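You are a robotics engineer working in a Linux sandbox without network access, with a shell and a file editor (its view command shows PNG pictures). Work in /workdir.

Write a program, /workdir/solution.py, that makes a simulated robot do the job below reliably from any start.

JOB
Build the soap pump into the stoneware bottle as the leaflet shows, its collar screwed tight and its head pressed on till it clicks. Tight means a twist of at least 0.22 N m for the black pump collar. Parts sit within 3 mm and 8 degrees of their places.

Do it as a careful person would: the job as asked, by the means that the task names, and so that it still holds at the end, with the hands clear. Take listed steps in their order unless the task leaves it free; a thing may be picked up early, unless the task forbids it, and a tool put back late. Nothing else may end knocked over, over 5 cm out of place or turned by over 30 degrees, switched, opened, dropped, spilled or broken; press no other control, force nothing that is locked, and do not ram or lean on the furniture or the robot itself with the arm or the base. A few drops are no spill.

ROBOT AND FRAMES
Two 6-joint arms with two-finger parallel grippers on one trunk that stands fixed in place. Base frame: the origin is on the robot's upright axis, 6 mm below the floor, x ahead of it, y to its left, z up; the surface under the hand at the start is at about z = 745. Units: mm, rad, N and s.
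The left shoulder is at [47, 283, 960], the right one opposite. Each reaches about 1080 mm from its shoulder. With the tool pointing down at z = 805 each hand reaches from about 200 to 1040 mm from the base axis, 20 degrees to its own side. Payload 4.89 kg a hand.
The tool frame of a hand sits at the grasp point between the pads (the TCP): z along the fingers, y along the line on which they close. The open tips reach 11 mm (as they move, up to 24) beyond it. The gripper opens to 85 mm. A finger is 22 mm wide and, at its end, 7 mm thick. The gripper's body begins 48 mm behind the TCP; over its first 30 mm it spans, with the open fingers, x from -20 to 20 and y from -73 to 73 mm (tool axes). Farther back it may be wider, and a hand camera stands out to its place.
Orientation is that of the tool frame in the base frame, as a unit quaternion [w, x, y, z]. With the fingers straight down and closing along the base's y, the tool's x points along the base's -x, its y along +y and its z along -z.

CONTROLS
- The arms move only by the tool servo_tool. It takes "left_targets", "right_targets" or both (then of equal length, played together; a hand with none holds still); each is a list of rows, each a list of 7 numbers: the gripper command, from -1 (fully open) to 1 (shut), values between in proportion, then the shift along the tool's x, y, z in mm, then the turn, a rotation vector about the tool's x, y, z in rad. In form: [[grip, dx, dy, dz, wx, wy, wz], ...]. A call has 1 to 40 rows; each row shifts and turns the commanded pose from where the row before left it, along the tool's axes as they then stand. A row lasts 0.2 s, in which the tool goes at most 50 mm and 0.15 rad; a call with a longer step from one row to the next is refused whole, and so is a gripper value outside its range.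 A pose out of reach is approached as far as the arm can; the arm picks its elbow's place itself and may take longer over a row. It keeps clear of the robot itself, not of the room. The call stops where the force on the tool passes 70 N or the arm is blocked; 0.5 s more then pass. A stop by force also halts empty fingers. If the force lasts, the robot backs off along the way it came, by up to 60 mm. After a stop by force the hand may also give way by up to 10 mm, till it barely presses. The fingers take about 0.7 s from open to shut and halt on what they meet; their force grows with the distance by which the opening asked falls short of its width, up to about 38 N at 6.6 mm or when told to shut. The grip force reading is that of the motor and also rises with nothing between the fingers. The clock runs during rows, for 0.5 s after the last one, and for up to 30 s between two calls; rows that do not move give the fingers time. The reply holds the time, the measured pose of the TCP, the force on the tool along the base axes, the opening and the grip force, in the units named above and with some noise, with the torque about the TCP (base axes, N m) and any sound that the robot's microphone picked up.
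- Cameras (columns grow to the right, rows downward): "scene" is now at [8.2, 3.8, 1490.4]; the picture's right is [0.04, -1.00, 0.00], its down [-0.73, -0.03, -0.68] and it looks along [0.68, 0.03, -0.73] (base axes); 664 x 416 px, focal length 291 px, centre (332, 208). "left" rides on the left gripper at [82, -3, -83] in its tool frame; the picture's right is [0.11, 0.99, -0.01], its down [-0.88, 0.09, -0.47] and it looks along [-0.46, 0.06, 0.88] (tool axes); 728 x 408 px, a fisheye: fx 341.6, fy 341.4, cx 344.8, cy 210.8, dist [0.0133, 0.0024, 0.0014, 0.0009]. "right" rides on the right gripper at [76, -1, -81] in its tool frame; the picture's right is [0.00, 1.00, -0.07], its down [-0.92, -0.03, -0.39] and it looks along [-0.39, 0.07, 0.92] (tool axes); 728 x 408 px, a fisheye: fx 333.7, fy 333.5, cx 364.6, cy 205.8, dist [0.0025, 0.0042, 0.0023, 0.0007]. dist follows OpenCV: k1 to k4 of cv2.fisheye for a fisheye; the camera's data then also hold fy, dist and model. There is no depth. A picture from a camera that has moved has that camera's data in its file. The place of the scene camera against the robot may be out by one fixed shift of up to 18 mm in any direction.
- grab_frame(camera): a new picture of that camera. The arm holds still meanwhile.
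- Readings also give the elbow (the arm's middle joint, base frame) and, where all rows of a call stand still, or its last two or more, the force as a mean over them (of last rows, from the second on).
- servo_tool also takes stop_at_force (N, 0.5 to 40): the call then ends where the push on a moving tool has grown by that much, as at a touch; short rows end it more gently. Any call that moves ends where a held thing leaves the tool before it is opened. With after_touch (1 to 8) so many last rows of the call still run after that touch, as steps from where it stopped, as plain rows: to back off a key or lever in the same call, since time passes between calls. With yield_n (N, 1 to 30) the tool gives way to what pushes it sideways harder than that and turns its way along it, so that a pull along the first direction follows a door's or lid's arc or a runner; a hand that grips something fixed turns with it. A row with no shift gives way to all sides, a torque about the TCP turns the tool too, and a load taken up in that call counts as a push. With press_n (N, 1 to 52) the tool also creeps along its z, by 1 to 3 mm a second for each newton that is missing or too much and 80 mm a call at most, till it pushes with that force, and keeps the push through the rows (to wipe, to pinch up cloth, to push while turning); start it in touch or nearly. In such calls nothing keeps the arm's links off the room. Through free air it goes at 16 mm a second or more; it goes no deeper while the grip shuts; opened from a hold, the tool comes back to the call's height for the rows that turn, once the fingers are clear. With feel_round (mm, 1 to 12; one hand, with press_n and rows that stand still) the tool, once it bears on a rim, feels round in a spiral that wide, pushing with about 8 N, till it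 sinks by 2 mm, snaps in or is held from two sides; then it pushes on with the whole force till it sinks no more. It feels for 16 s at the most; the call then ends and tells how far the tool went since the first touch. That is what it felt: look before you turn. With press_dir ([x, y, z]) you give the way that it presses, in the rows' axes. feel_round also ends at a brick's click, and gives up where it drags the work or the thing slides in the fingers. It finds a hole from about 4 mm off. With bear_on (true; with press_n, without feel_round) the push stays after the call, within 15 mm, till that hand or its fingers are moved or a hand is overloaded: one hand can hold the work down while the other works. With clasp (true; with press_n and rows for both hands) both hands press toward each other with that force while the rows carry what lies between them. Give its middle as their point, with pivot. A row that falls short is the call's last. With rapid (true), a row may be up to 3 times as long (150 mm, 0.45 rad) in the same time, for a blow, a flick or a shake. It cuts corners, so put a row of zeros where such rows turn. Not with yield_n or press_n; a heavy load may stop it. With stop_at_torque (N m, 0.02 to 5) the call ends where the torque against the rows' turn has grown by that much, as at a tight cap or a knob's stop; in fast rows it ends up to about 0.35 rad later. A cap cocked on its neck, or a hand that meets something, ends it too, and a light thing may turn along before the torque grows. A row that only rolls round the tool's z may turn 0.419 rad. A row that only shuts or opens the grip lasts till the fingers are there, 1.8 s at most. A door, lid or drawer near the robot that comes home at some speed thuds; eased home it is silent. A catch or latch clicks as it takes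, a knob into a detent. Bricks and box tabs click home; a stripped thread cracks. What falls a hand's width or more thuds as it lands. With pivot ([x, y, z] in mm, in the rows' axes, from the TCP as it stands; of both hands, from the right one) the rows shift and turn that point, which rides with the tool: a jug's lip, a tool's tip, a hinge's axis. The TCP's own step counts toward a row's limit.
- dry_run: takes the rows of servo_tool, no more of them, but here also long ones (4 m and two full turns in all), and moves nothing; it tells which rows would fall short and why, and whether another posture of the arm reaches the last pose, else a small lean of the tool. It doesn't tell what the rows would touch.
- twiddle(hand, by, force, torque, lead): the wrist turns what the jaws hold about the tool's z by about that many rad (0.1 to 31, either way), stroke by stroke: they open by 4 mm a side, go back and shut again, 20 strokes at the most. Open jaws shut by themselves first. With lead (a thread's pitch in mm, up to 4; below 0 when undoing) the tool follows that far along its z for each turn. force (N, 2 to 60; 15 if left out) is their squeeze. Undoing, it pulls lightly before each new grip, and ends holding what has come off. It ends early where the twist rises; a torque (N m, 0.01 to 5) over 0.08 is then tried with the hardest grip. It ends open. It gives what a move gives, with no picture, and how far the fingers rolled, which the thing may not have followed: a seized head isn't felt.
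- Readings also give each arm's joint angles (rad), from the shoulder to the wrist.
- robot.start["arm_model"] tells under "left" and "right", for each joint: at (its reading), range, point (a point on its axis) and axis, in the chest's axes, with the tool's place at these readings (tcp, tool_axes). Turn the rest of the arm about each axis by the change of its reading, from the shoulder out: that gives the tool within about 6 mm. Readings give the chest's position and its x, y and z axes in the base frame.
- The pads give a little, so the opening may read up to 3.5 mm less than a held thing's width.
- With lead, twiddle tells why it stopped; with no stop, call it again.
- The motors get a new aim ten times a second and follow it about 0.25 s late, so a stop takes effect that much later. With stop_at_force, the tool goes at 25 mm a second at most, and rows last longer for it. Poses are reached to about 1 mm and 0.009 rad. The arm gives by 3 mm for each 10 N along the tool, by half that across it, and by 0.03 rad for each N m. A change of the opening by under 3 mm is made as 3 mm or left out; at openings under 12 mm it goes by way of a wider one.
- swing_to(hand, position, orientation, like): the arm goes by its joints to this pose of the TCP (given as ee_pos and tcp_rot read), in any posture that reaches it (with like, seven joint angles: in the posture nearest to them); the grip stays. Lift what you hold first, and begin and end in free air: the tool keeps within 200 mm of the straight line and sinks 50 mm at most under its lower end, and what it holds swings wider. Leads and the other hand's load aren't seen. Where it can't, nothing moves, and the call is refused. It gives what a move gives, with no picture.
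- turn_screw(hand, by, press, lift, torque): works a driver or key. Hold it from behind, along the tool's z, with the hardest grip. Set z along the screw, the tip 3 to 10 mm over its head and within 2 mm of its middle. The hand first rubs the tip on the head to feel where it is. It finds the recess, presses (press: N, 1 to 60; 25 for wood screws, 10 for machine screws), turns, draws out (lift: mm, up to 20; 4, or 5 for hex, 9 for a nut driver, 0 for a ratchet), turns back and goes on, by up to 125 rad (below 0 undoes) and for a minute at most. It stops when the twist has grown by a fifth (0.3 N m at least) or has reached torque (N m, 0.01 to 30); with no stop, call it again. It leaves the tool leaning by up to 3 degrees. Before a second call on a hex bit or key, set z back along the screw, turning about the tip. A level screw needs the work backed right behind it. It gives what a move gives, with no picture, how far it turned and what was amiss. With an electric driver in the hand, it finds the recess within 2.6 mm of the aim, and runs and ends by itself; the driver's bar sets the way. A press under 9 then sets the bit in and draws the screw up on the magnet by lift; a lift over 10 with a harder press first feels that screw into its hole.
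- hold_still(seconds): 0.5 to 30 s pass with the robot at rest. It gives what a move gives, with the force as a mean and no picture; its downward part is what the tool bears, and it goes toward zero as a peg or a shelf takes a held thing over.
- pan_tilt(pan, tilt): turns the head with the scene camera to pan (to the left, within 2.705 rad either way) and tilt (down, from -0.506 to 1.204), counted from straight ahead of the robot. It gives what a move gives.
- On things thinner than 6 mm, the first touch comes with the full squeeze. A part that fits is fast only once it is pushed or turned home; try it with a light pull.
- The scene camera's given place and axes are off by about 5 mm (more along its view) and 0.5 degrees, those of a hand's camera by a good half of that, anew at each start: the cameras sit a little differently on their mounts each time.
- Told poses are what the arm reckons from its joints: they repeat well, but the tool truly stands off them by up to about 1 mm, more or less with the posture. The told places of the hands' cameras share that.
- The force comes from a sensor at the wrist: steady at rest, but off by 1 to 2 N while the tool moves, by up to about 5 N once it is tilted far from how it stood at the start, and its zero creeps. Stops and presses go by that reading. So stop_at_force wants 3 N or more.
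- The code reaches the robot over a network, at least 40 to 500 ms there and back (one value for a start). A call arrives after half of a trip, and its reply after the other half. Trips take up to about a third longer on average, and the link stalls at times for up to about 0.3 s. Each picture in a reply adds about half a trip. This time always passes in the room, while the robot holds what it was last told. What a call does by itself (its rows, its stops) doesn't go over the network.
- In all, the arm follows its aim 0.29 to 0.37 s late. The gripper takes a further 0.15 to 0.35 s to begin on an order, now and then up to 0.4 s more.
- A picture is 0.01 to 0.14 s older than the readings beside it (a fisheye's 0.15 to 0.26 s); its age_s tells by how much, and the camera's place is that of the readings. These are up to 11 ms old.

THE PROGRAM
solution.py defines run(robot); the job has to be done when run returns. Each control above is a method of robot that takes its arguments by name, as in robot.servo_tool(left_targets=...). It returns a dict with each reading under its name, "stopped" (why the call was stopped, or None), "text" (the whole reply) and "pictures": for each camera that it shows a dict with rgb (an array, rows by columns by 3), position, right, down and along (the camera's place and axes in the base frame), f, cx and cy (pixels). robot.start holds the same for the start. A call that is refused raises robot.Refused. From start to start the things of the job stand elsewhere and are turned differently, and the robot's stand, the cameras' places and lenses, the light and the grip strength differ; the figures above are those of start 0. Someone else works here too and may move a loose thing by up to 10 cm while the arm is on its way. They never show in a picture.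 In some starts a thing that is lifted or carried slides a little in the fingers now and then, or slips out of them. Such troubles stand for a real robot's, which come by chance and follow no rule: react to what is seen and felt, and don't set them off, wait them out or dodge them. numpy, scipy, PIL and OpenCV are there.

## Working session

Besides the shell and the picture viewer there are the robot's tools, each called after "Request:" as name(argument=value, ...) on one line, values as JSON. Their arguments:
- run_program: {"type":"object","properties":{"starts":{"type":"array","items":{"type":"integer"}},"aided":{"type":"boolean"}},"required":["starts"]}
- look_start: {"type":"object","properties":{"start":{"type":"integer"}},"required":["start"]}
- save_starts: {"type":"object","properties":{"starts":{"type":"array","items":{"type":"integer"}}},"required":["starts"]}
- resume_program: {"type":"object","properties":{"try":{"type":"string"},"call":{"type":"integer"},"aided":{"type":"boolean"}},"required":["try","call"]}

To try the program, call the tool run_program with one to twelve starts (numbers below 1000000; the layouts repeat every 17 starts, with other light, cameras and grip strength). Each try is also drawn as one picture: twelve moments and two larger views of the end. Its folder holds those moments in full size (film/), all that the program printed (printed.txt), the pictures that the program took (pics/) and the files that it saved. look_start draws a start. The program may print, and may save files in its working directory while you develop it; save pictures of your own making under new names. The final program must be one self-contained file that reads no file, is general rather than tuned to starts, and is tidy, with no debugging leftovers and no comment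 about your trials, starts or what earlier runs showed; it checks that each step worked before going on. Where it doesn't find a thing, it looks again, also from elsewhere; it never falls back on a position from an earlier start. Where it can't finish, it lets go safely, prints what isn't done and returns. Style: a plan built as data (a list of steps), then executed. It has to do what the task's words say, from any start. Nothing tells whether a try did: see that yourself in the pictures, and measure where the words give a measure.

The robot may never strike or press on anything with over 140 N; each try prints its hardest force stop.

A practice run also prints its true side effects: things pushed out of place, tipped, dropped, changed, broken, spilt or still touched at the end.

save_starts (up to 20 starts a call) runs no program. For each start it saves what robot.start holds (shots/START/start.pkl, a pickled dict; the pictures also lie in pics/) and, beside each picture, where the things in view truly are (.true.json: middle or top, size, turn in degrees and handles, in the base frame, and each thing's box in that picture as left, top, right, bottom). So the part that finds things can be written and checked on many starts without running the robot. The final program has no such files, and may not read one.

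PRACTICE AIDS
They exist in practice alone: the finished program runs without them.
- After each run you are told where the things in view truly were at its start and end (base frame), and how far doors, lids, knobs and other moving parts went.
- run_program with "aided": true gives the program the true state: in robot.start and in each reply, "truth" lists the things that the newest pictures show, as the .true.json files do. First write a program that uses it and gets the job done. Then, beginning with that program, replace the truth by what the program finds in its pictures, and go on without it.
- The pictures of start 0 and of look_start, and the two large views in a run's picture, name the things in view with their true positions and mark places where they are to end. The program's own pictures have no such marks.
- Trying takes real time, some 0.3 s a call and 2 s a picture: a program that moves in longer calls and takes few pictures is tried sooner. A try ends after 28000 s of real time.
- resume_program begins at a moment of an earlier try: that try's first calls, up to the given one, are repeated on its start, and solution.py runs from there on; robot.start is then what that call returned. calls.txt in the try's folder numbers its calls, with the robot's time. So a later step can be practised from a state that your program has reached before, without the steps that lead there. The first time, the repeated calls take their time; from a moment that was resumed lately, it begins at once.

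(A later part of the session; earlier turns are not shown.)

```bash
cd /workdir && cat src/c*.py src/d*.py
```

```text
# ---------------------------------------------------------------- pictures, and fitting shapes to them

def blur(image, sigma):
    return cv2.GaussianBlur(image, (0, 0), sigma)


def sample(image, pixels):
    """The image's values at these (column, row) places; zero outside of it."""
    flat = np.asarray(pixels, np.float32).reshape(1, -1, 2)
    values = [cv2.remap(image, flat[:, i:i + 32000], None, cv2.INTER_LINEAR)[0]
              for i in range(0, flat.shape[1], 32000)]
    return np.concatenate(values or [[]]).reshape(np.shape(pixels)[:-1] + image.shape[2:])


def ramp(value, low, high):
    return np.clip((value - low) / (high - low), 0, 1)


NO_GIVE = (0,) * 7
FLAT_GIVE = (2, 2, 0.02, 0, 0, 0.2, 0)
FREE_GIVE = (2, 2, 2, 0.2, 0.2, 0.2, 0)
STAND_GIVE = (2, 2, 0.3, 0, 0, 0.2, 0)
HELD_GIVE = (0.5, 0.5, 0.5, 0.02, 0.02, 0.02, 0)
PLAY_GIVE = (0.5, 0.5, 0.5, 0, 0, 0.05, 0)
UPWARD_GIVE = (0, 0, 1, 0, 0, 0, 0)


@dataclass(eq=False)
class Body:
    """A mesh at a place. A fit may shift and turn it (base axes) and resize it by about its give."""
    mesh: Mesh
    pose: Pose
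    give: tuple = NO_GIVE
    tint: str = None
    size: float = 1.0
    riders: tuple = ()        # bodies that are fitted along with it, as one piece

    @property
    def middle(self):
        return self.pose.outward(self.mesh.middle * self.size)

    def hides(self, eye, points):
        return self.mesh.hides(self.pose.inward(eye) / self.size, self.pose.inward(points) / self.size)

    def nudge(self, change):
        middle, rotation = self.middle, turn(change[3:6])
        for piece in (self, *self.riders):
            piece.pose = spun(piece.pose, middle, rotation).shifted(change[:3])
        self.size *= 1 + change[6]


def told_pose(picture):
    axes = np.column_stack([picture[k] for k in ('right', 'down', 'along')])
    return Pose(picture['position'], Rotation.from_matrix(axes).as_matrix())


class Camera:
    """Where a camera sits on what carries it: as the robot tells it, and as it is found to."""
    give = (4, 4, 4, 0.3 * DEG, 0.3 * DEG, 0.3 * DEG, 0)

    def __init__(self, carrier, picture):
        self.told_mount = self.mount = carrier.inverse() @ told_pose(picture)

    def nudge(self, change):
        self.mount = self.mount.nudged(change[:6])


class View:
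    """A picture, with the place that it was taken from and the bodies that may block it."""
    give = (0.5, 0.5, 0.5, 0, 0, 0, 0)

    def __init__(self, picture, camera, blockers=()):
        self.camera, self.blockers = camera, list(blockers)
        self.carrier = told_pose(picture) @ camera.told_mount.inverse()
        self.focal = np.array([picture['f'], picture.get('fy', picture['f'])])
        self.centre = np.array([picture['cx'], picture['cy']])
        self.bulge = [*picture['dist'][::-1], 1] if picture.get('model') == 'fisheye' else None
        self.rgb = blur(np.asarray(picture['rgb'], np.float32), 0.7)
        self.grey = np.median(self.rgb[::8, ::8], (0, 1)) + 1
        self.tints = {}

    @property
    def pose(self):
        return self.carrier @ self.camera.mount

    def nudge(self, change):
        self.carrier = self.carrier.shifted(change[:3])

    def unblocked(self):
        view = copy(self)
        view.blockers = []
        return view

    def project(self, points):
        v = self.pose.inward(points)
        if self.bulge is None:
            return self.centre + self.focal * v[..., :2] / v[..., 2:].clip(1)
        off = norm(v[..., :2]).clip(1e-9)
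        angle = np.arctan2(off, v[..., 2])
        return self.centre + self.focal * v[..., :2] * (angle * np.polyval(self.bulge, angle.clip(0, 1.3) ** 2) / off)[..., None]

    def frames(self, pixels):
        inside = (pixels > 3) & (pixels < np.array(self.rgb.shape[1::-1]) - 4)
        return inside.all(-1) & (norm((pixels - self.centre) / self.focal) < (1.0 if self.bulge else 9))

    def shows(self, points, bodies=()):
        """Which points are in the picture and not hidden by the hands or these bodies."""
        seen, eye = self.frames(self.project(points)), self.pose.p
        for body in [*self.blockers, *bodies]:
            seen[seen] = ~body.hides(eye, points[seen])
        return seen

    def pixel_size(self, point):
        return norm(point - self.pose.p) / self.focal[0]

    def balance(self, points):
        """Take the colour of these points as plain grey."""
        seen = points[self.shows(points)]
        if len(seen) > 20:
            self.grey = np.median(sample(self.rgb, self.project(seen)), 0) + 1
            self.tints.clear()

    @cached_property
    def grain(self):
        """For each pixel, its edge's direction (as cosine and sine of twice the angle) times its clarity."""
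        gx, gy = (cv2.Sobel(self.rgb, -1, *way, scale=1 / 8) for way in ((1, 0), (0, 1)))
        xx, xy, yy = (blur((a * b).mean(2), 0.8) for a, b in ((gx, gx), (gx, gy), (gy, gy)))
        return np.dstack([xx - yy, 2 * xy]) / (xx + yy + faint_slope(self.rgb) ** 2)[..., None]

    def tint(self, name):
        """For each pixel, from 0 to 1, how much it looks like a thing of this tint."""
        if name not in self.tints:
            self.tints[name] = tint_of(name, self.rgb / self.grey).astype(np.float32)
        return self.tints[name]


def surroundings(light, width):
    return cv2.medianBlur((light * 70).clip(0, 255).astype(np.uint8), width).astype(np.float32) / 70


def tint_of(name, rgb):
    """The colours are given as multiples of the board's."""
    light = rgb.mean(2)
    if name == 'black':
        return ramp(light, 0.65, 0.4)
    if name == 'dark':
        return ramp(np.log(light + 0.05), 0.3, -1.0)
    if name == 'white':
        return ramp(light / surroundings(light, 81).clip(0.7, 1.4), 1.05, 1.4)
    if name == 'steel':
        ground = surroundings(light, 11)
        return ramp(blur(abs(light - ground) / (ground + 0.3), 1.5), 0.03, 0.1)
    red, green, blue = np.log(rgb + 0.12).transpose(2, 0, 1)
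    if name == 'red':
        return ramp(red - green, 0.3, 0.6)
    if name == 'yellow':
        return ramp(np.minimum(red, green) - blue, 0.35, 0.7)
    if name == 'blue':
        return ramp(blue - red, 0.25, 0.55)
    return ramp(np.minimum(green - red + 0.02, green - blue), 0.02, 0.08)


def faint_slope(rgb):
    """The change of colour per pixel that only just counts as an edge."""
    return 1.5 + 0.025 * rgb.mean(-1)


class Trace:
    """Points on the edges of a body that a view should show; the density counts those per radius."""

    def __init__(self, view, body, others=(), density=20):
        eye = body.pose.inward(view.pose.p) / body.size
        spacing = max(1.5, body.mesh.radius / view.pixel_size(body.middle) / density)
        points, along, out, outline = body.mesh.edges_from(eye, spacing / view.focal[0])
        along, out = along @ body.pose.R.T, out @ body.pose.R.T
        places = body.pose.outward(points * body.size)
        own = ~body.hides(view.pose.p, places)
        seen = own.copy()
        seen[own] = view.shows(places[own], [b for b in others if b is not body])
        self.view, self.body, self.share = view, body, seen.sum() / max(1, own.sum())
        self.points, self.outline, places = points[seen], outline[seen], places[seen]
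        self.pixels = view.project(places)
        self.tangents = unit(view.project(places + 0.1 * along[seen]) - self.pixels)
        normals = self.tangents[:, ::-1] * (1, -1)
        self.normals = normals * np.sign(dot(normals, view.project(places + 0.1 * out[seen]) - self.pixels))[:, None]

    def places(self):
        return self.body.pose.outward(self.points * self.body.size)

    def rates(self, body):
        """How many pixels outward the points move with each nudge of their body, the view and its camera."""
        view, places = self.view, self.places()
        way = np.stack([dot(view.project(places + a / 2) - view.project(places - a / 2), self.normals)
                        for a in (X, Y, Z)], 1)
        eye, none = view.pose, np.zeros((len(places), 4))
        return {body: np.c_[way, np.cross(places - body.middle, way), dot(places - body.pose.p, way)],
                view: -np.c_[way, none],
                view.camera: -np.c_[way @ eye.R, np.cross(places - eye.p, way) @ eye.R, none[:, 0]]}

    def score_map(self, reach):
        """How well the picture agrees, summed over the points, for each shift in whole pixels."""
        def windows(image, pixels):
            pad = [(reach + 8,) * 2] * 2 + [(0, 0)] * (image.ndim - 2)
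            u, v = np.rint(pixels).astype(int).T + 8
            return sliding_window_view(np.pad(image, pad), (2 * reach + 1,) * 2, (0, 1))[v, u]

        nx, ny = self.normals.T.astype(np.float32)
        scores = np.einsum('nkij,kn->ij', windows(self.view.grain, self.pixels), np.array([nx * nx - ny * ny, 2 * nx * ny]))
        if self.body.tint:
            pixels, normals = self.pixels[self.outline], self.normals[self.outline]
            inner, outer = (windows(self.view.tint(self.body.tint), pixels + k * normals).sum(0) for k in (-2, 2))
            scores = (scores + inner - outer) / 2
        return scores

    def edges(self, spread):
        """For each point: how many pixels outward the picture's edge lies, and how sure that is."""
        pixels = self.view.project(self.places())
        steps = span(2.5 * spread + 2, 0.5)
        line = pixels[:, None] + steps[:, None] * self.normals[:, None]
        colours = sum(sample(self.view.rgb, line + k * self.tangents[:, None]) for k in (-1, 0, 1)) / 3
        slope = norm(np.gradient(colours, 0.5, axis=1)) / np.sqrt(3)
        before, here, after = slope[:, :-2], slope[:, 1:-1], slope[:, 2:]
        offsets = steps[1:-1] + 0.25 * (after - before) / (2 * here - before - after).clip(1e-6)
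        weights = (here > before) * (here >= after) * here ** 2 / (here ** 2 + (2 * faint_slope(colours[:, 1:-1])) ** 2)
        weights *= here / slope.max(1, keepdims=True).clip(1e-6)
        if self.body.tint:
            inner, outer = (sample(self.view.tint(self.body.tint), line[:, 1:-1] + k * self.normals[:, None]) for k in (-2, 2))
            weights *= np.where(self.outline[:, None], (0.15 + inner - 0.6 * outer).clip(0.05, 1), 0.6)
        weights *= np.exp(-0.5 * (offsets.clip(-99, 99) / spread) ** 2)
        total = weights.sum(1)
        return dot(weights, offsets) / total.clip(1e-9), total / (total + 0.15)


def match(body, views, shifts, others=()):
    """For each shift of the body, from about 0 to 1, how well the views show it there."""
    total, count = np.zeros(len(shifts)), 0.0
    for view in views:
        trace = Trace(view, body, others)
        if trace.share > 0.15:
            moves = view.project(body.middle + shifts) - view.project(body.middle)
            reach = min(int(abs(moves).max()) + 2, 60)
            total += sample(trace.score_map(reach), moves + reach) * trace.share / len(trace.points)
            count += trace.share
    return total / max(count, 0.4)


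def fit(sightings, others=(), spreads=(3, 2, 1.3, 0.9), loose=()):
    """Move the bodies till their edges lie on those in the pictures. The sightings are pairs of a
    view and a body; loose views and cameras move too. Returns how well the edges are borne out."""
    pieces = [(view, body, piece) for view, body in sightings for piece in (body, *body.riders)]
    things = list(dict.fromkeys([body for _, body, _ in pieces] + list(loose)))
    slot = {thing: slice(7 * i, 7 * i + 7) for i, thing in enumerate(things)}
    give = np.concatenate([thing.give for thing in things])
    moved = np.zeros(len(give))
    for spread in spreads:
        traces = [(body, Trace(view, piece, [*others, *(p for v, _, p in pieces if v is view)], density=40))
                  for view, body, piece in pieces]
        for _ in range(3):
            stiffness, pull, support = np.eye(len(give)), -moved, []
            for body, trace in traces:
                if len(trace.points):
                    offsets, weights = trace.edges(spread)
                    rows = np.zeros((len(offsets), len(give)))
                    for thing, rates in trace.rates(body).items():
                        if thing in slot:
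                            rows[:, slot[thing]] = rates * give[slot[thing]]
                    stiffness = stiffness + (rows.T * weights) @ rows
                    pull = pull + (rows.T * weights) @ offsets
                    support += list(weights)
            step = np.linalg.solve(stiffness, pull)
            moved += step
            for thing in things:
                thing.nudge((step * give)[slot[thing]])
    return sum(support) / max(len(support), 25)


# ---------------------------------------------------------------- the arms

FULL_OPENING = 85.0
PAD_HALF_WIDTH = 11.0


class Trouble(Exception):
    """A step did not work out."""


@dataclass
class Hold:
    """A part in a hand: its pose in the tool frame, the point of it that is pinched, and its width there."""
    name: str
    pose: Pose
    pinch: np.ndarray
    width: float


def tip_reach(opening):
    """How far the finger tips stand beyond the TCP: they swing on links of 57 mm."""
    return np.sqrt(57.2 ** 2 - (opening / 2 - 6.2) ** 2) - 32.6


def hand_boxes(opening):
    """Boxes (low corner, high corner) in the tool frame that hold the gripper and its camera."""
    tip, y = tip_reach(opening), opening / 2
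    finger = np.array([
        [(-PAD_HALF_WIDTH, y, tip - 38), (PAD_HALF_WIDTH, y + 7.5, tip)],
        [(-8, y + 7.5, tip - 38), (8, y + 13.5, tip - 6)],
        [(-19.5, y - 1, tip - 55), (19.5, y + 16, tip - 37)],
        [(-15, y + 16, tip - 62), (15, y + 34, tip - 42)],
        [(-20, min(y - 1, 30), -96), (20, 66 + opening / 12, tip - 55)]])
    mirrored = np.sort(finger * (1, -1, 1), axis=1)
    body = np.array([
        [(-20, -36, -100), (20, 36, -47)],
        [(-56, -19, -122), (-28, 19, -82)],
        [(36, -18, -128), (101, 18, -82)]])
    return np.vstack([finger, mirrored, body])


def box_points(box, spacing):
    """Points on the faces of a box."""
    counts = np.ceil((box[1] - box[0]) / spacing).astype(int) + 1
    grid = np.stack(np.meshgrid(*[np.linspace(0, 1, n) for n in counts]), -1).reshape(-1, 3)
    return box[0] + grid[((grid == 0) | (grid == 1)).any(1)] * (box[1] - box[0])


def hand_points(opening):
    return np.vstack([box_points(box, 6 if box[0, 2] > -30 else 14) for box in hand_boxes(opening)])


class Arm:
    """One arm: its readings, its reach and its moves."""

    def __init__(self, robot, side, last_seen):
        self.robot, self.side, self.last_seen = robot, side, last_seen
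        start = robot.start
        chest = Pose(start['chest position'], np.transpose(start['chest axes']))
        model = start['arm_model'][side]
        base, shoulder, _, elbow, wrist1, wrist2, _ = chest.outward(model['point'])
        across, flange_axis = chest.R @ model['axis'][1], chest.R @ model['axis'][6]
        tcp = chest.outward(model['tcp'])
        self.base = base
        self.offsets = [(q - base) @ across for q in (shoulder, elbow, wrist2)]
        self.upper = norm(np.cross(elbow - shoulder, across))
        self.fore = norm(np.cross(wrist1 - elbow, across))
        self.wrist = norm(np.cross(tcp - wrist2, flange_axis))
        self.tool = abs((tcp - wrist2) @ flange_axis)
        self.roll_limit = model['range'][6][1] - 0.1
        self.sign = np.sign(base[1])
        self.parking = self.rolled(np.array([520, 330 * self.sign - 70, 1080]), -Z, 0)
        self.load, self.clicked = None, False
        self.read(start)
        self.asked_opening = min(self.opening, FULL_OPENING)
        self.camera = Camera(self.pose, start['pictures'][side])

    def read(self, reply):
        w, x, y, z = reply[self.side + '_tcp_rot']
        self.pose = Pose(reply[self.side + '_ee_pos'], Rotation.from_quat([x, y, z, w]).as_matrix())
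        self.opening = reply[self.side + '_width']
        self.force = np.array(reply[self.side + '_ft_force'])
        self.torque = np.array(reply[self.side + '_wrist_torque'])
        self.clicked |= bool(re.search(r'heard:.*(snap|click)', reply['text']))
        if self.load:
            name = self.load.name
            self.last_seen[name] = (self.pose @ self.load.pose).outward(self.load.pinch)
            if self.opening < 3:
                self.load = None
                raise Trouble(f'the {name} has slipped out of the fingers')
        return reply

    # -- reach

    def wrist_axes(self, p, z):
        """For the TCP at p with the fingers along z: the elbow's axis, the middle wrist joint's."""
        out = p - self.tool * z - self.base
        swing = azimuth(out) - np.arcsin(np.clip(self.offsets[2] / norm(out[:2]), -1, 1))
        across = heading(swing + np.pi / 2)
        return across, unit(np.cross(z, across))

    def roll(self, pose):
        """How far the last joint is turned from its middle at this pose."""
        _, ahead = self.wrist_axes(pose.p, pose.z)
        return np.arctan2(ahead @ pose.y, -ahead @ pose.x)

    def rolled(self, p, z, roll):
        _, ahead = self.wrist_axes(p, z)
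        return Pose(p, axes_from(z, -ahead) @ turn(Z * roll))

    def links(self, pose):
        """Spheres (x, y, z, radius) that hold the arm at this pose; None if it can't get there."""
        across, ahead = self.wrist_axes(pose.p, pose.z)
        wrist3 = pose.p - self.tool * pose.z
        wrist2 = wrist3 - self.wrist * ahead
        stretch = wrist2 - self.offsets[2] * across - self.base
        length = norm(stretch)
        if not 220 < length < self.upper + self.fore - 8 or abs(across @ pose.z) > 0.88:
            return None
        bend = np.arccos((self.upper ** 2 + length ** 2 - self.fore ** 2) / (2 * self.upper * length))
        elbow = self.base + turn(-bend * across) @ stretch * self.upper / length
        inner, outer = self.offsets[0] * across, self.offsets[1] * across
        wrist1 = self.base + stretch + outer
        capsules = [(pose.p - 125 * pose.z, wrist3 - 25 * pose.z, 41),
                    (wrist3, wrist2 - 25 * ahead, 47),
                    (wrist2, wrist1 - 25 * unit(inner), 48),
                    (wrist1, elbow + outer, 50),
                    (elbow + outer, elbow + inner, 72),
                    (elbow + inner, self.base + inner, 65)]
        return np.array([(*c, r) for a, b, r in capsules
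                         for c in np.linspace(a, b, int(norm(b - a) / (0.7 * r)) + 2)])

    def reaches(self, pose):
        return self.links(pose) is not None and abs(self.roll(pose)) < self.roll_limit

    def between(self, a, b, step, turn_step):
        """Poses from a (left out) to b that keep the last joint within its range."""
        roll_a, roll_b = self.roll(a), self.roll(b)
        lean = unit(np.cross(a.z, b.z)) * angle_between(a.z, b.z)
        count = max(1, int(np.ceil(norm(b.p - a.p) / step)))
        while True:
            poses = [self.rolled(a.p + t * (b.p - a.p), turn(t * lean) @ a.z, roll_a + t * (roll_b - roll_a))
                     for t in np.linspace(0, 1, count + 1)]
            most = max(norm(turn_vector(u.R.T @ v.R)) for u, v in zip(poses, poses[1:]))
            if most <= turn_step:
                return poses[1:]
            count = int(count * most / turn_step) + 1

    # -- moves

    def rest(self):
        self.read(self.robot.hold_still(seconds=0.5))

    def servo(self, steps, **options):
        """Play rows of shifts and turns. Returns whether they ran without a stop."""
        grip = 1 - 2 * self.asked_opening / FULL_OPENING
        rows = [[float(v) for v in (grip, *step)] for step in steps]
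        stopped = self.read(self.robot.servo_tool(**{self.side + '_targets': rows}, **options))['stopped']
        if stopped and self.load:
            self.rest()
        return not stopped

    def follow(self, waypoints, step=35.0, turn_step=0.14, **options):
        """Go through the waypoints. Returns whether the arm got there without a stop."""
        poses = [self.pose]
        for waypoint in waypoints:
            poses += self.between(poses[-1], waypoint, step, turn_step)
        changes = [a.inverse() @ b for a, b in zip(poses, poses[1:])]
        steps = [(*c.p, *turn_vector(c.R)) for c in changes]
        return all(self.servo(steps[i:i + 40], **options) for i in range(0, len(steps), 40))

    def feel(self, goal, force=5.0, step=1.5):
        """Go slowly toward the goal until a touch. Returns whether the arm got there."""
        return self.follow([goal], step=step, turn_step=0.05, stop_at_force=force)

    def back_off(self, way, distance):
        """Go this far along a way, or as far as the arm reaches."""
        goals = (self.pose.shifted(way * d) for d in np.arange(distance, 0, -5.0))
        goal = next(filter(self.reaches, goals), self.pose)
        if not any(self.follow([goal], step=8) for _ in range(2)):      # leaving a touch may end the first call
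            raise Trouble(f'the {self.side} hand is held back')

    def set_jaws(self, opening):
        self.asked_opening = float(np.clip(opening, 0, FULL_OPENING))
        if abs(self.opening - self.asked_opening) > 1:
            self.servo(np.zeros((3, 6)))
```

```bash
cd /workdir && cat src/e*.py src/f*.py
```

```text
# ---------------------------------------------------------------- the room, and ways through it

TABLE_Z = 745.0       # about: the cameras measure it
FAR = 40.0            # gaps wider than this aren't told apart


class Room:
    """What is known of the things on the table, and where an arm can go among them."""

    def __init__(self, robot):
        self.robot = robot
        self.poses = {}           # the parts that stand or lie somewhere, by name
        self.built = []           # those of them that sit in or on the bottle
        self.last_seen = {}       # where each of the other parts was last
        self.bottle_lost = True   # its place has to be found before anything else
        self.arms = [Arm(robot, side, self.last_seen) for side in ('left', 'right')]
        self.table_z, self.furniture = TABLE_Z, []

    def furnish(self, board):
        """Lay out the fixed things by the board's place and size."""
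        self.board, self.scale = board.pose, board.size
        self.half = BOARD_HALF * self.scale
        self.table_z = self.board.p[2] - BOARD_THICKNESS * self.scale
        self.shapes = {name: Shape(name, self.scale) for name in PARTS}
        leaflet = self.board @ Pose([self.half[0] + 10, 0, -BOARD_THICKNESS], turn(Y * 18 * DEG))
        leaflet_room = (0, -320, 0), (150, 320, 290)
        pegs = [(self.board @ Pose([x, y, 0]), radius, height) for x, y, radius, height in np.array(PEGS) * self.scale]
        self.furniture = [box(Pose(), (200, -900, 0), (1500, 900, self.table_z)),
                          box(self.board, (*-self.half, -20), (*self.half, 0)), box(leaflet, *leaflet_room),
                          *(cylinder(foot, 0, height, radius) for foot, radius, height in pegs)]
        self.fixtures = [Body(Mesh(box_loft(*leaflet_room)), leaflet),
                         *(Body(Mesh(turned_loft(((0, 0), (0, radius), (height, radius), (height, 0)), 16)), foot)
                           for foot, radius, height in pegs)]
        self.ball_stand = pegs[0][0].shifted(Z * 12.5 * self.scale)

    def other(self, arm):
        return self.arms[arm is self.arms[0]]

    def ground(self, points):
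        """The places on the board or the table that lie under these points."""
        on_board = (abs(self.board.inward(points)[..., :2]) < self.half).all(-1)
        return points * (1, 1, 0) + np.where(on_board, self.board.p[2], self.table_z)[..., None] * Z

    def over_bottle(self, height):
        """The pose at this nominal height on the bottle's axis."""
        return self.poses['bottle'].shifted(Z * height * self.scale)

    def height_of(self, pose):
        """The nominal height of a pose over the bottle's foot."""
        return (pose.p[2] - self.poses['bottle'].p[2]) / self.scale

    def top(self, name):
        return self.poses[name].outward(Z * self.shapes[name].height)

    def safe_height(self):
        """A height at which a hand passes over whatever may stand on the table unseen."""
        return self.board.p[2] + (185 + 45 * bool(self.built) if self.bottle_lost else 95)

    def is_over_bottle(self, place):
        return norm((place - self.poses['bottle'].p)[:2]) < 25

    def is_home(self, name):
        return name in self.built and norm(self.poses[name].p - self.over_bottle(PARTS[name].seat).p) < 2

    def body(self, name, pose=None, give=NO_GIVE):
        return Body(self.shapes[name].mesh, pose or self.poses[name], give, PARTS[name].tint)

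    def held_body(self, arm, give=NO_GIVE):
        body = self.body(arm.load.name, arm.pose @ arm.load.pose, give)
        if PARTS[arm.load.name].soft:
            body.mesh = body.mesh.squashed(arm.opening / arm.load.width)
        return body

    def bodies(self, without=()):
        return (self.fixtures + [self.body(name) for name in self.poses if name not in without]
                + [self.held_body(arm) for arm in self.arms if arm.load and arm.load.name not in without])

    def blocks(self, without=()):
        return self.furniture + [Block(pose @ block.pose, block.half, block.radius)
                                 for name, pose in self.poses.items() if name not in without
                                 for block in self.shapes[name].blocks]

    def gauge(self, arm, opening, without=(), other_pose=None):
        """A function that gives the gaps between the arm at a pose and each obstacle."""
        blocks = self.blocks(without)
        points = hand_points(opening)
        if arm.load and arm.load.name not in without:
            points = np.vstack([points, arm.load.pose.outward(self.shapes[arm.load.name].points)])
        spread = norm(points + 50 * Z).max()
        other = self.other(arm)
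        other_pose = other_pose or other.pose
        other_links = other.links(other_pose)
        blocks += [Block(other_pose @ Pose(box.mean(0)), (box[1] - box[0]) / 2 + 5)
                   for box in hand_boxes(other.opening)]
        blocks.append(cylinder(other_pose, -300, -95, 48))

        def gaps(pose):
            least = np.full(len(blocks) + 1, FAR)
            links = arm.links(pose)
            if links is None or abs(arm.roll(pose)) > arm.roll_limit + 0.02:
                return least - np.inf
            if other_links is not None:
                apart = norm(links[:, None, :3] - other_links[:, :3]) - links[:, 3:] - other_links[:, 3]
                least[-1] = min(FAR, apart.min() - 15)
            hand = pose.outward(points)
            centres = np.vstack([links[:, :3], pose.p - 50 * pose.z])
            for i, block in enumerate(blocks):
                away = block.distance(centres)
                least[i] = min(FAR, (away[:-1] - links[:, 3]).min())
                if away[-1] - spread < least[i]:
                    least[i] = min(least[i], block.distance(hand).min())
            return least
        return gaps

    def route(self, arm, goal, opening=None, other_pose=None):
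        """Waypoints that lead up, across and down to the goal and keep clear; None if there are none."""
        gaps = self.gauge(arm, opening or arm.opening, other_pose=other_pose)
        start = arm.pose
        at_start, at_goal = max(gaps(start).min(), -FAR), gaps(goal).min()
        if at_goal < 1:
            return None

        def clear(pose, widening):
            wanted = min(at_start + widening * norm(pose.p - start.p), at_goal + widening * norm(pose.p - goal.p))
            return gaps(pose).min() >= min(wanted - 1.5, 5 + 80 * widening)

        def raised(end, level, back, lean):
            if end.p[2] >= level:
                return end
            outward = heading(azimuth(end.p - arm.base))
            return Pose(end.p + Z * (level - end.p[2]) - back * outward, turn(np.cross(outward, Z) * lean * DEG) @ end.R)

        for widening, height, bend in product((0.25, 0.06, 0), (240, 310, 380, 440), ((0, 0), (0, 25), (70, 0), (120, 25))):
            waypoints = [raised(end, self.table_z + height, *bend) for end in (start, goal)] + [goal]
            poses = [pose for a, b in zip([start] + waypoints, waypoints) for pose in arm.between(a, b, 15, 0.15)]
            if all(clear(pose, widening) for pose in waypoints + poses[::-5] + poses):
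                return waypoints
        return None

    def travel(self, arm, goal):
        waypoints = self.route(arm, goal)
        if waypoints is None:
            raise Trouble(f'the {arm.side} arm finds no free way')
        if not arm.follow(waypoints, step=25 if arm.load else 40) or norm(arm.pose.p - goal.p) > 8:
            raise Trouble(f'the {arm.side} arm was stopped on its way')

    def travel_to_any(self, arm, goals):
        """Go to the first of these poses that is free. Returns whether there was one."""
        gaps = self.gauge(arm, arm.opening)
        goal = next((goal for goal in goals if gaps(goal).min() > 14 and self.route(arm, goal)), None)
        if goal:
            self.travel(arm, goal)
        return bool(goal)

    def park(self, arm):
        if norm(arm.pose.p - arm.parking.p) > 10:
            self.travel(arm, arm.parking)

# ---------------------------------------------------------------- finding things

@lru_cache(64)
def hand_mesh(opening):
    return Mesh(*(box_loft(low - 0.8, high + 0.8) for low, high in hand_boxes(opening)[:-2]))


def hand_body(pose, opening):
    return Body(hand_mesh(round(opening)), pose)


def pad_bodies(pose, opening):
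    """The dark rubber facings of the two fingers."""
    half = np.array([(PAD_HALF_WIDTH, 0, -37.1), (PAD_HALF_WIDTH, 0, -4.8), (9.6, 0, -1.45), (6.2, 0, 0)])
    rim, face = np.vstack([half * (-1, 1, 1), half[::-1]]), 0.69 * Y
    mesh = Mesh(np.array([0 * rim - face, rim - face, rim + face, 0 * rim + face]))
    mesh.sharp[:] = False
    return [Body(mesh, pose @ Pose([0, side * (opening / 2 + 0.87), tip_reach(opening)]), tint='dark')
            for side in (1, -1)]


def board_mesh():
    bevel = 0.8
    return Mesh(box_loft((*(bevel - BOARD_HALF), -BOARD_THICKNESS), (*(BOARD_HALF - bevel), -bevel)))


def spot_board(views, z):
    """The board is the oblong that is darker than what lies round it."""
    step = 5.0
    xs, ys = np.arange(200, 1250, step), span(750, step)
    floor = lattice(xs, ys, [z])
    slopes, count = 0, 0.5
    for view in views:
        seen = view.shows(floor).reshape(len(xs), -1).astype(np.float32)
        seen = cv2.erode(seen, np.ones((7, 7)))
        light = blur(np.log(sample(view.rgb, view.project(floor)).mean(1) + 8).reshape(seen.shape), 1.5)
        slope = np.array(np.gradient(light))
        slopes, count = slopes + seen * slope / (np.hypot(*slope) + 0.03), count + seen
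    slopes = blur((slopes / count).transpose(1, 2, 0), 1)
    offsets = span(400, step)
    plane, found = lattice(offsets, offsets, [0]), []
    for yaw, size in product(span(44 * DEG, 2 * DEG), (0.92, 0.97, 1.02, 1.07)):
        inside = ramp((abs(plane @ turn(Z * yaw))[:, :2] - BOARD_HALF * size).max(1), step, -step)
        kernels = np.gradient(inside.reshape(len(offsets), -1).astype(np.float32))
        scores = -sum(cv2.filter2D(slopes[..., k], -1, kernels[k], borderType=cv2.BORDER_CONSTANT) for k in (0, 1))
        found.append((scores.max(), yaw, size, scores.argmax()))
    _, yaw, size, at = max(found)
    return Body(board_mesh(), Pose(floor[at], turn(Z * yaw)), (20, 20, 20, 0, 0, 0.05, 0.05), size=size)


def calibrate(camera, sightings):
    """Correct a hand camera's place by where it shows its own pads."""
    for reach in (10, 3):
        shifts = lattice(*[span(reach, reach / 14)] * 3)
        scores = sum(match(pad, [view], -shifts @ view.pose.R.T) for view, pad in sightings)
        camera.nudge([*shifts[np.argmax(scores)], 0, 0, 0])
    return fit(sightings, spreads=(1.5, 1, 0.8), loose=[camera])


NO_SHIFT = np.zeros((1, 3))
SEEN, PLAINLY_SEEN = 0.27, 0.45       # scores of a match


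def flat_shifts(reach):
    return lattice(span(reach, reach / 12), span(reach, reach / 12), [0])


def best_views(views, body, others, count):
    """The views that show the most of a body."""
    shown = [Trace(view, body, others, density=10).share / view.pixel_size(body.middle) for view in views]
    return [views[i] for i in np.argsort(shown)[::-1][:count] if shown[i] > 0]


def best_match(body, poses, views, shifts, others):
    """Put the body at the best of these poses, shifted, and return its score."""
    scores = np.array([match(replace(body, pose=pose), views, shifts, others) for pose in poses])
    i, j = np.unravel_index(scores.argmax(), scores.shape)
    body.pose = poses[i].shifted(shifts[j])
    return scores[i, j]


def best_fit(body, trials, views, others):
    """Fit these copies of the body, each with its handicap. It takes the best one's pose; returns that one's score."""
    results = []
    for trial, handicap in trials:
        fit(product(views, [trial]), others)
        results.append((match(trial, views, NO_SHIFT, others)[0] - handicap, trial.pose))
    score, body.pose = max(results, key=lambda result: result[0])
    return score


def patches(room, tint, height, views, others):
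    """Places over the board and round it where the views agree on a tint, the clearest first."""
    xs, ys = np.arange(-440, 170, 4.0), span(480, 4.0)
    floor = room.ground(room.board.outward(lattice(xs, ys, [0])))
    total, count = 0, 0.7
    for view in views:
        seen = view.shows(floor + Z * height, others).reshape(len(xs), -1).astype(np.float32)
        seen = cv2.erode(seen, np.ones((3, 3))) / view.pixel_size(floor).reshape(seen.shape) ** 2
        values = sample(blur(view.tint(tint), 1.5), view.project(floor + Z * height)).reshape(seen.shape)
        total, count = total + seen * values, count + seen
    agreed = blur((total / count) ** 2, 1.5)
    agreed -= blur(agreed, 12)
    peaks = np.flatnonzero((agreed == cv2.dilate(agreed, np.ones((7, 7)))) & (agreed > 0.03))
    return floor[peaks[np.argsort(-agreed.flat[peaks])]]


def refine(name, body, views, others):
    """Fit a part that lies somewhere: flat on its top, unless it clearly leans. Returns its score."""
    gives = [(FLAT_GIVE, 0)] if name == 'bottle' or PARTS[name].shiny else [(FLAT_GIVE, 0), (FREE_GIVE, 0.05)]
    return best_fit(body, [(replace(body, give=give), handicap) for give, handicap in gives], views, others)


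def try_at(room, name, place, tilt, views, others):
    """How well a part fits near a place when it lies at this tilt, and its pose then."""
    part = PARTS[name]
    bulk, rest = Z * part.bulk * room.scale, turn(X * tilt * DEG)
    height = -((room.shapes[name].points - bulk) @ rest.T)[:, 2].min()
    body = room.body(name, Pose(place + Z * height - rest @ bulk, rest))
    views = best_views(views, body, others, 4)
    is_round = tilt % 180 == 0 and not part.faced
    for yaws, reach in [([0], 18)] if is_round else [(np.arange(0, 360, 15), 18), (span(10, 2.5), 5)]:
        poses = [spun(body.pose, body.pose.outward(bulk), turn(Z * yaw * DEG)) for yaw in yaws]
        best_match(body, poses, views[:3], flat_shifts(reach), others)
    body.pose = body.pose.shifted(Z * (room.ground(body.pose.outward(bulk))[2] - place[2]))
    return refine(name, body, views, others) - 0.04 * (tilt != part.rests[0]), body.pose


def with_label_ahead(room, pose, views, others):
    """Of the bottle's four quarter turns, the one that has the label where the glaze isn't."""
    label = lattice([LABEL[1][0] + 0.5], span(12, 4), np.arange(35, 70, 4)) * room.scale

    def glaze(turned):
        points, blockers = turned.outward(label), [*others, room.body('bottle', turned)]
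        seen = [sample(view.tint('green'), view.project(points[view.shows(points, blockers)])) for view in views
                if unit(view.pose.p - points[0]) @ turned.x > 0.15]
        return np.concatenate([[0.6] * 10, *seen]).mean()
    return min((pose.nudged([0, 0, 0, 0, 0, k * np.pi / 2]) for k in range(4)), key=glaze)


def light_at(view, points):
    return sample(view.rgb, view.project(points)).mean(1)


def ball_on_stand(room, views, others):
    """Without the ball, the top of its stand shows a hole that is much darker than the board."""
    top = room.ball_stand.p + Z * 1.5
    views = best_views(views, room.body('ball', room.ball_stand), others, 3)
    lights = [light_at(view, top + flat_shifts(1.2)).min() / np.median(light_at(view, top + 13 * circle(24)))
              for view in views]
    return bool(lights) and np.median(lights) > 0.2


def spot(room, name, views):
    """Search the views for a part. Returns its pose, or None."""
    part, ignored = PARTS[name], [name] + room.built * (name == 'bottle')
    others, blocks = room.bodies(without=ignored), room.blocks(without=ignored)
    if name == 'ball' and ball_on_stand(room, views, others):
        return room.ball_stand
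    height = part.bulk if name == 'bottle' else min(part.bulk, 12)
    places = [place for place in patches(room, part.tint, height, views, others) if gap_to(blocks, place + Z * 13) > 3]
    best = (SEEN if name == 'bottle' or part.shiny else 0.38), None
    for place in places[:6]:
        tries = [try_at(room, name, place, tilt, views, others) for tilt in part.rests]
        tries = [(score, pose) for score, pose in tries if gap_to(blocks, pose.outward(room.shapes[name].points)) > -3]
        best = max([best, *tries], key=lambda found: found[0])
        if best[0] > PLAINLY_SEEN:
            break
    return with_label_ahead(room, best[1], views, others) if best[1] and name == 'bottle' else best[1]


def track(room, name, views):
    """Refit a part that should lie where it was seen. Returns whether it still does."""
    body, others = room.body(name), room.bodies(without=[name])
    if room.poses[name] is room.ball_stand:
        return ball_on_stand(room, views, others)
    score = best_match(body, [body.pose], views, flat_shifts(6), others)
    if PARTS[name].shiny:
        return score > SEEN and norm(body.pose.p - room.poses[name].p) < 4
    if max(score, refine(name, body, views, others)) < SEEN:
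        return False
    room.poses[name] = body.pose
    return True


def move_bottle(room, pose):
    """Note the bottle's new pose; what is built into it goes along."""
    move = pose @ room.poses.get('bottle', pose).inverse()
    room.poses.update({name: move @ room.poses[name] for name in room.built}, bottle=pose)


def fit_bottle(room, views, load=None):
    """Fit the bottle with what is built into it, and a held part (its body, by name) along with them.
    The later views are tied to the first by all of these."""
    fast = [name for name in room.built if PARTS[name].snug and room.is_home(name)]
    loose = {name: room.body(name, give=PLAY_GIVE) for name in room.built if not PARTS[name].snug | PARTS[name].sunk}
    bottle = replace(room.body('bottle', give=STAND_GIVE), riders=[room.body(name) for name in fast])
    bodies = dict(load or {}, bottle=bottle, **loose)
    fit(product(views, bodies.values()), room.bodies(without=[*bodies, *fast]), loose=views[1:])
    move_bottle(room, bottle.pose)
    room.poses.update({name: body.pose for name, body in loose.items()})


def track_bottle(room, views):
    """Refit the bottle, which may have shifted a little. Returns whether it is there."""
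    bottle = room.body('bottle')
    yaws = [bottle.pose.nudged([0, 0, 0, 0, 0, yaw * DEG]) for yaw in (0, -6, 6)]
    best_match(bottle, yaws, views, flat_shifts(6), room.bodies(without=['bottle']))
    move_bottle(room, bottle.pose)
    fit_bottle(room, views)
    return match(room.body('bottle'), views, NO_SHIFT, room.bodies(without=['bottle']))[0] > SEEN


def track_load(room, arm, views):
    """Refit the part in a hand, which may have slid or swung between the pads. Returns its score."""
    hand, others = arm.pose, room.bodies(without=[arm.load.name])
    body = room.held_body(arm, HELD_GIVE)
    swings = [spun(body.pose, body.pose.outward(arm.load.pinch), turn(hand.y * a * DEG)) for a in span(12, 3)]
    slid = replace(body)
    best_match(slid, swings, views, lattice(span(7, 0.7), [0], span(7, 0.7)) @ hand.R.T, others)
    score = best_fit(body, [(replace(body), 0), (slid, 0.04)], views, others)
    fit_bottle(room, views, {arm.load.name: body})
    arm.load.pose = hand.inverse() @ body.pose
    return score


def spot_on_bottle(room, name, views):
    """The pose of a part that sits on the bottle's axis, at or over its seat; None if it doesn't."""
    part, others = PARTS[name], room.bodies(without=[name])
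    seat = room.over_bottle(part.seat)
    body = room.body(name, seat, UPWARD_GIVE if part.snug else PLAY_GIVE)
    yaws = [seat.nudged([0, 0, 0, 0, 0, yaw * DEG]) for yaw in span(180 * part.faced, 5)]
    heights = np.arange(-2, part.let_go[1] - part.seat + 5, 0.4)
    best_match(body, yaws, views, lattice([0], [0], heights), others)
    if best_fit(body, [(body, 0)], views, others) < SEEN:
        return None
    return seat if part.snug and norm(body.pose.p - seat.p) < 1 else body.pose


def light_in_bore(room, view):
    """Looking down the chamber: how light its middle and the ring round that are, against its flange."""
    def light(height, radii):
        rings = np.vstack([radius * room.scale * circle(24) for radius in radii])
        return np.median(light_at(view, room.over_bottle(height).outward(rings)))
    flange = light(PARTS['chamber'].seat + 127, (14, 15.5))
    return light(102, (1, 2, 3)) / flange, light(102, (6.8, 7.6)) / flange
```

```bash
cd /workdir && cat src/g*.py src/i*.py
```

```text
# ---------------------------------------------------------------- where to look from, and how to take hold

SPARE_OPENING = 14.0
HOVER = 45.0                                        # how far over a part the hand stops to look at it
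LEANS = (0, 6, 12, 20, 30, 42, 55, 70, 84, 96, 115, 128, 140, 160, 179)     # of the fingers from a part's axis


def viewpoints(arm, target, distances, elevations, bearings, slant):
    """Poses of a hand whose camera sees the target. Angles are in degrees: bearings count from
    straight ahead toward the arm's own side, and the slant lies between fingers and line of sight."""
    for distance, elevation, bearing in product(distances, elevations, bearings):
        outward = heading(arm.sign * bearing * DEG)
        sight = -outward * np.cos(elevation * DEG) - Z * np.sin(elevation * DEG)
        axes = axes_from(sight, outward - Z) @ turn(Y * slant * DEG)
        yield Pose(target - sight * distance - axes @ arm.camera.mount.p, axes)


def by_cost(options):
    """The options, given with their costs first, from the cheapest on."""
    return [option[1:] for option in sorted(options, key=lambda option: option[0])]


def holds_on(room, name, grip):
    """The holds at a grip that keep the fingers off the rest of the part and off what it lies on, with their costs."""
    part, pose = PARTS[name], room.poses[name]
    pinch, width = np.array([grip.ahead, 0, grip.height]) * room.scale, grip.width * room.scale
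    along = pose.R.T @ (axes_from(-pose.x, Z) if grip.ahead else axes_from(-pose.z, pose.x if part.faced else Z))
    fingers = hand_points(width + 2)
    for spin, lean in product(range(0, 360, 15), {*LEANS, *np.negative(LEANS)}):
        axes = along @ turn(Z * spin * DEG) @ turn(Y * lean * DEG)
        slopes = Z @ pose.R @ axes
        if slopes[2] > -0.55:
            continue
        for aside, depth in ((0, part.depth), (0, 2.7), (4, 3), (7, 3.5), (-7, 3.5)):     # the pinch's place on the pads
            hand = Pose(pinch + axes @ (aside * np.sign(slopes[0]), 0, depth - tip_reach(width)), axes)
            points = hand.outward(fingers)
            if gap_to(room.furniture[:2], pose.outward(points)) > 0.5 and gap_to(room.shapes[name].blocks, points) > 0:
                cost = max(angle_between(slopes, -Z) / DEG, abs(lean)) + 60 * abs(slopes[1]) + 15 * (hand.x[2] > 0.3)
                yield cost + 2 * abs(aside), Hold(name, hand.inverse(), pinch, width)
                break


def ways_to_take(room, name, grip):
    """The arms and holds with which a part can be taken at a grip as it lies, with their costs."""
    holds = list(holds_on(room, name, grip))
    for arm in room.arms:
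        gaps = room.gauge(arm, grip.width + SPARE_OPENING, [name], room.other(arm).parking)
        across = arm.sign * (room.poses['bottle'].p - room.poses[name].p)[1]
        for cost, hold in holds:
            hand = hand_for(room, hold)
            low = gaps(hand)
            if low[:2].min() > -1 and low[2:].min() > 3 and gaps(hand.shifted(Z * (HOVER + 15))).min() > 3:
                yield cost + 3 * abs(arm.roll(hand)) - 2 * min(low[2:].min(), 18) + 0.04 * across, arm, hold


def hand_for(room, hold):
    return room.poses[hold.name] @ hold.pose.inverse()


def choices_of_hold(room, name):
    """Arms and holds with which a part can be set in, then ones with which it can be laid down more handily."""
    first, *others = PARTS[name].grips
    ways = list(ways_to_take(room, name, first))
    yield from islice((way for way in by_cost(ways) if setting_axes(room, *way) is not None), 6)
    ways += [(cost + 20, arm, hold) for grip in others for cost, arm, hold in ways_to_take(room, name, grip)]
    yield from by_cost((0.3 * cost + ways_to_lay(room, hold)[0][0], arm, hold) for cost, arm, hold in ways)[:12]


def choose_hold(room, name):
    for arm, hold in choices_of_hold(room, name):
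        over = hand_for(room, hold).shifted(Z * HOVER)
        if room.route(arm, over, hold.width + SPARE_OPENING, room.other(arm).parking):
            return arm, hold
    raise Trouble(f'no hand can get at the {name}')


def setting_axes(room, arm, hold, spare_roll=0.2):
    """How to turn a part that is held so as it goes into the bottle; None if it can't go in so."""
    part, bottle, hand = PARTS[hold.name], room.poses['bottle'], hold.pose.inverse()
    if angle_between(hand.z, -Z) > (part.lean + 3) * DEG or abs(hold.width - part.width * room.scale) > 1:
        return None
    gaps = room.gauge(arm, hold.width + SPARE_OPENING, ['bottle', hold.name, *room.built], room.other(arm).parking)
    heights = part.let_go[0], room.height_of(Pose(room.top(part.onto))) + 25
    bulk, aside = hand.outward([60, 0, -300]), heading(arm.sign * 115 * DEG)
    choices = [bottle.R @ turn(Z * spin * DEG) for spin in ([0] if part.faced else range(0, 360, 10))]
    for axes in sorted(choices, key=lambda axes: -aside @ axes @ bulk):
        poses = [Pose(room.over_bottle(height).p, axes) @ hand for height in heights]
        if all(gaps(pose).min() > 10 and abs(arm.roll(pose)) < arm.roll_limit - spare_roll for pose in poses):
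            return axes
    return None


def way_up(room, arm):
    """The way to lift a load so that it keeps off what stands close to it."""
    gaps = room.gauge(arm, arm.opening)
    return max([Z, *unit(Z + 0.4 * circle(8))],
               key=lambda way: 20 * way[2] + min(8, *(gaps(arm.pose.shifted(way * d))[2:].min() for d in (12, 25, 40))))


def ways_to_lay(room, hold):
    """The directions of a held part that can point up as it is laid down, so that it stays as it is or
    tips on toward its handiest rest: pairs of a cost and a direction, the best first."""
    part, hand = PARTS[hold.name], hold.pose.inverse()
    tilts, bearings = np.meshgrid(np.arange(part.rests[0], 186, 3) * DEG, np.arange(0, 360, 15) * DEG)
    ups = heading(bearings) * np.sin(tilts)[..., None] + Z * np.cos(tilts)[..., None]
    floors = (ups @ room.shapes[hold.name].points.T).min(-1)
    bulk_heights = part.bulk * room.scale * ups[..., 2] - floors
    corners = hand.outward([corner for box in hand_boxes(hold.width + SPARE_OPENING) for corner in product(*box.T)])
    good = (np.diff(bulk_heights, append=0) > 0) & (ups @ hand.z < -0.45) & ((ups @ corners.T).min(-1) > floors - 2.5)
    costs = 2 * tilts / DEG + bulk_heights + 10 * ups @ hand.z
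    _, distinct = np.unique(ups[good].round(3) + 0, axis=0, return_index=True)
    return sorted(zip(costs[good][distinct], ups[good][distinct]), key=lambda way: way[0]) + [(720, -hand.z)]


def resting_places(room, arm):
    """Poses of a hand at which its load lies in a free place on the board, the handiest first."""
    name, hand_on_part = arm.load.name, arm.load.pose.inverse()
    part, blocks = PARTS[name], room.blocks()[2:]
    gaps = room.gauge(arm, arm.load.width + SPARE_OPENING, [name])
    places = room.board.outward(lattice([-105, -55, 0], span(250, 25), [0]) * room.scale)
    room_round = np.min([block.distance(places + Z * 5) for block in blocks], 0).clip(max=70)
    room_round += norm(places - room.poses['bottle'].p).clip(max=150)
    places = places[np.argsort(0.1 * norm(places - arm.base) - room_round)[:8]]
    bulk = Z * part.bulk * room.scale
    for (_, up), yaw, place in product(ways_to_lay(room, arm.load)[:40], sorted(span(180, 30), key=abs), places):
        axes = axes_from(up, X if part.faced else Z).T
        axes = turn(Z * (yaw + 180) * DEG) @ axes
        points = (room.shapes[name].points - bulk) @ axes.T
        middle = place - Z * points[:, 2].min()
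        hand = Pose(middle - axes @ bulk, axes) @ hand_on_part
        low = gaps(hand)
        if low[:2].min() > -3 and low[2:].min() > 15 and gap_to(blocks, middle + points) > 15:
            yield hand


def screwing_holds(room):
    """The arms that can steady the bottle while the other turns the collar, each with its pose in
    the bottle's frame; the best first."""
    bottle, options = room.poses['bottle'], []
    collar = room.over_bottle(PARTS['collar'].seat + 30).p
    for holder in room.arms:
        worker = room.other(holder)
        if not worker.reaches(worker.rolled(collar + Z * 70, -Z, 0)):
            continue
        gaps = room.gauge(holder, FULL_OPENING, ['bottle'], worker.parking)
        for face, pitch, side, height in product((90, 180, 270), (30, 20, 10), (-1, 1), (60, 72, 84)):
            outward = heading(face * DEG + np.pi / 2 * round((azimuth(room.board.x) - azimuth(bottle.x)) / (np.pi / 2)))
            way = -outward * np.cos(pitch * DEG) - Z * np.sin(pitch * DEG)
            hold = Pose(outward * 20 + Z * height * room.scale, axes_from(way, side * Z))
            hand = bottle @ hold
            clear = min(gaps(hand.shifted(-hand.z * back)).min() for back in (0, 30, 60))
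            if clear > 6:
                worker_gaps = room.gauge(worker, 58, ['bottle', *room.built], hand)
                apart = min(worker_gaps(worker.rolled(collar, -Z, roll)).min() for roll in span(2.7, 0.45))
                if apart > 3:
                    options.append((-min(clear, 12) - min(apart, 15), holder, hold))
    return by_cost(options)


# ---------------------------------------------------------------- the plan

ATTEMPTS = 6

PLAN = [
    ('find the board and the parts', survey, {}),
    ('set the red seal into the neck', install, dict(name='seal')),
    ('press the seal home', press_home, dict(name='seal', opening=20, forces=(25, 48))),
    ('lower the white chamber through the seal', install, dict(name='chamber')),
    ('press the chamber home', press_home, dict(name='chamber', opening=14, forces=(20, 40))),
    ('let the ball into the chamber', install, dict(name='ball')),
    ('set the spring on the ball', install, dict(name='spring')),
    ('set the blue piston on the spring', install, dict(name='piston')),
    ('press the piston home', press_home, dict(name='piston', opening=0, forces=(15,))),
    ('set the black collar over the piston', install, dict(name='collar')),
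    ('screw the collar tight', screw_collar, {}),
    ('slide the yellow sleeve onto the piston', install, dict(name='sleeve')),
    ('set the head on, its nozzle over the label', install, dict(name='head')),
    ('press the head on till it clicks', press_home, dict(name='head', opening=0, forces=(22, 32, 42, 52, 52))),
    ('see that the nozzle has stayed over the label', turn_nozzle, {}),
    ('take the hands away', clear_hands, {}),
]


def carry_out(room, title, action, details):
    """Try a step till its own checks pass. Returns whether they did."""
    for _ in range(ATTEMPTS):
        try:
            if room.bottle_lost and 'bottle' in room.poses:
                search(room, ['bottle'], room.poses['bottle'].p)
            action(room, **details)
            return True
        except (Trouble, room.robot.Refused) as trouble:
            print(f'{title}: {trouble}')
            recover(room)
    return False


def recover(room):
    for _ in range(3):
        try:
            return clear_hands(room)
        except (Trouble, room.robot.Refused) as trouble:
            print(f'while clearing the hands: {trouble}')


def run(robot):
    room = Room(robot)
    for number, step in enumerate(PLAN):
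        if not carry_out(room, *step):
            print('Not done: ' + '; '.join(title for title, _, _ in PLAN[number:]))
            return
    print('The pump is built.')
```

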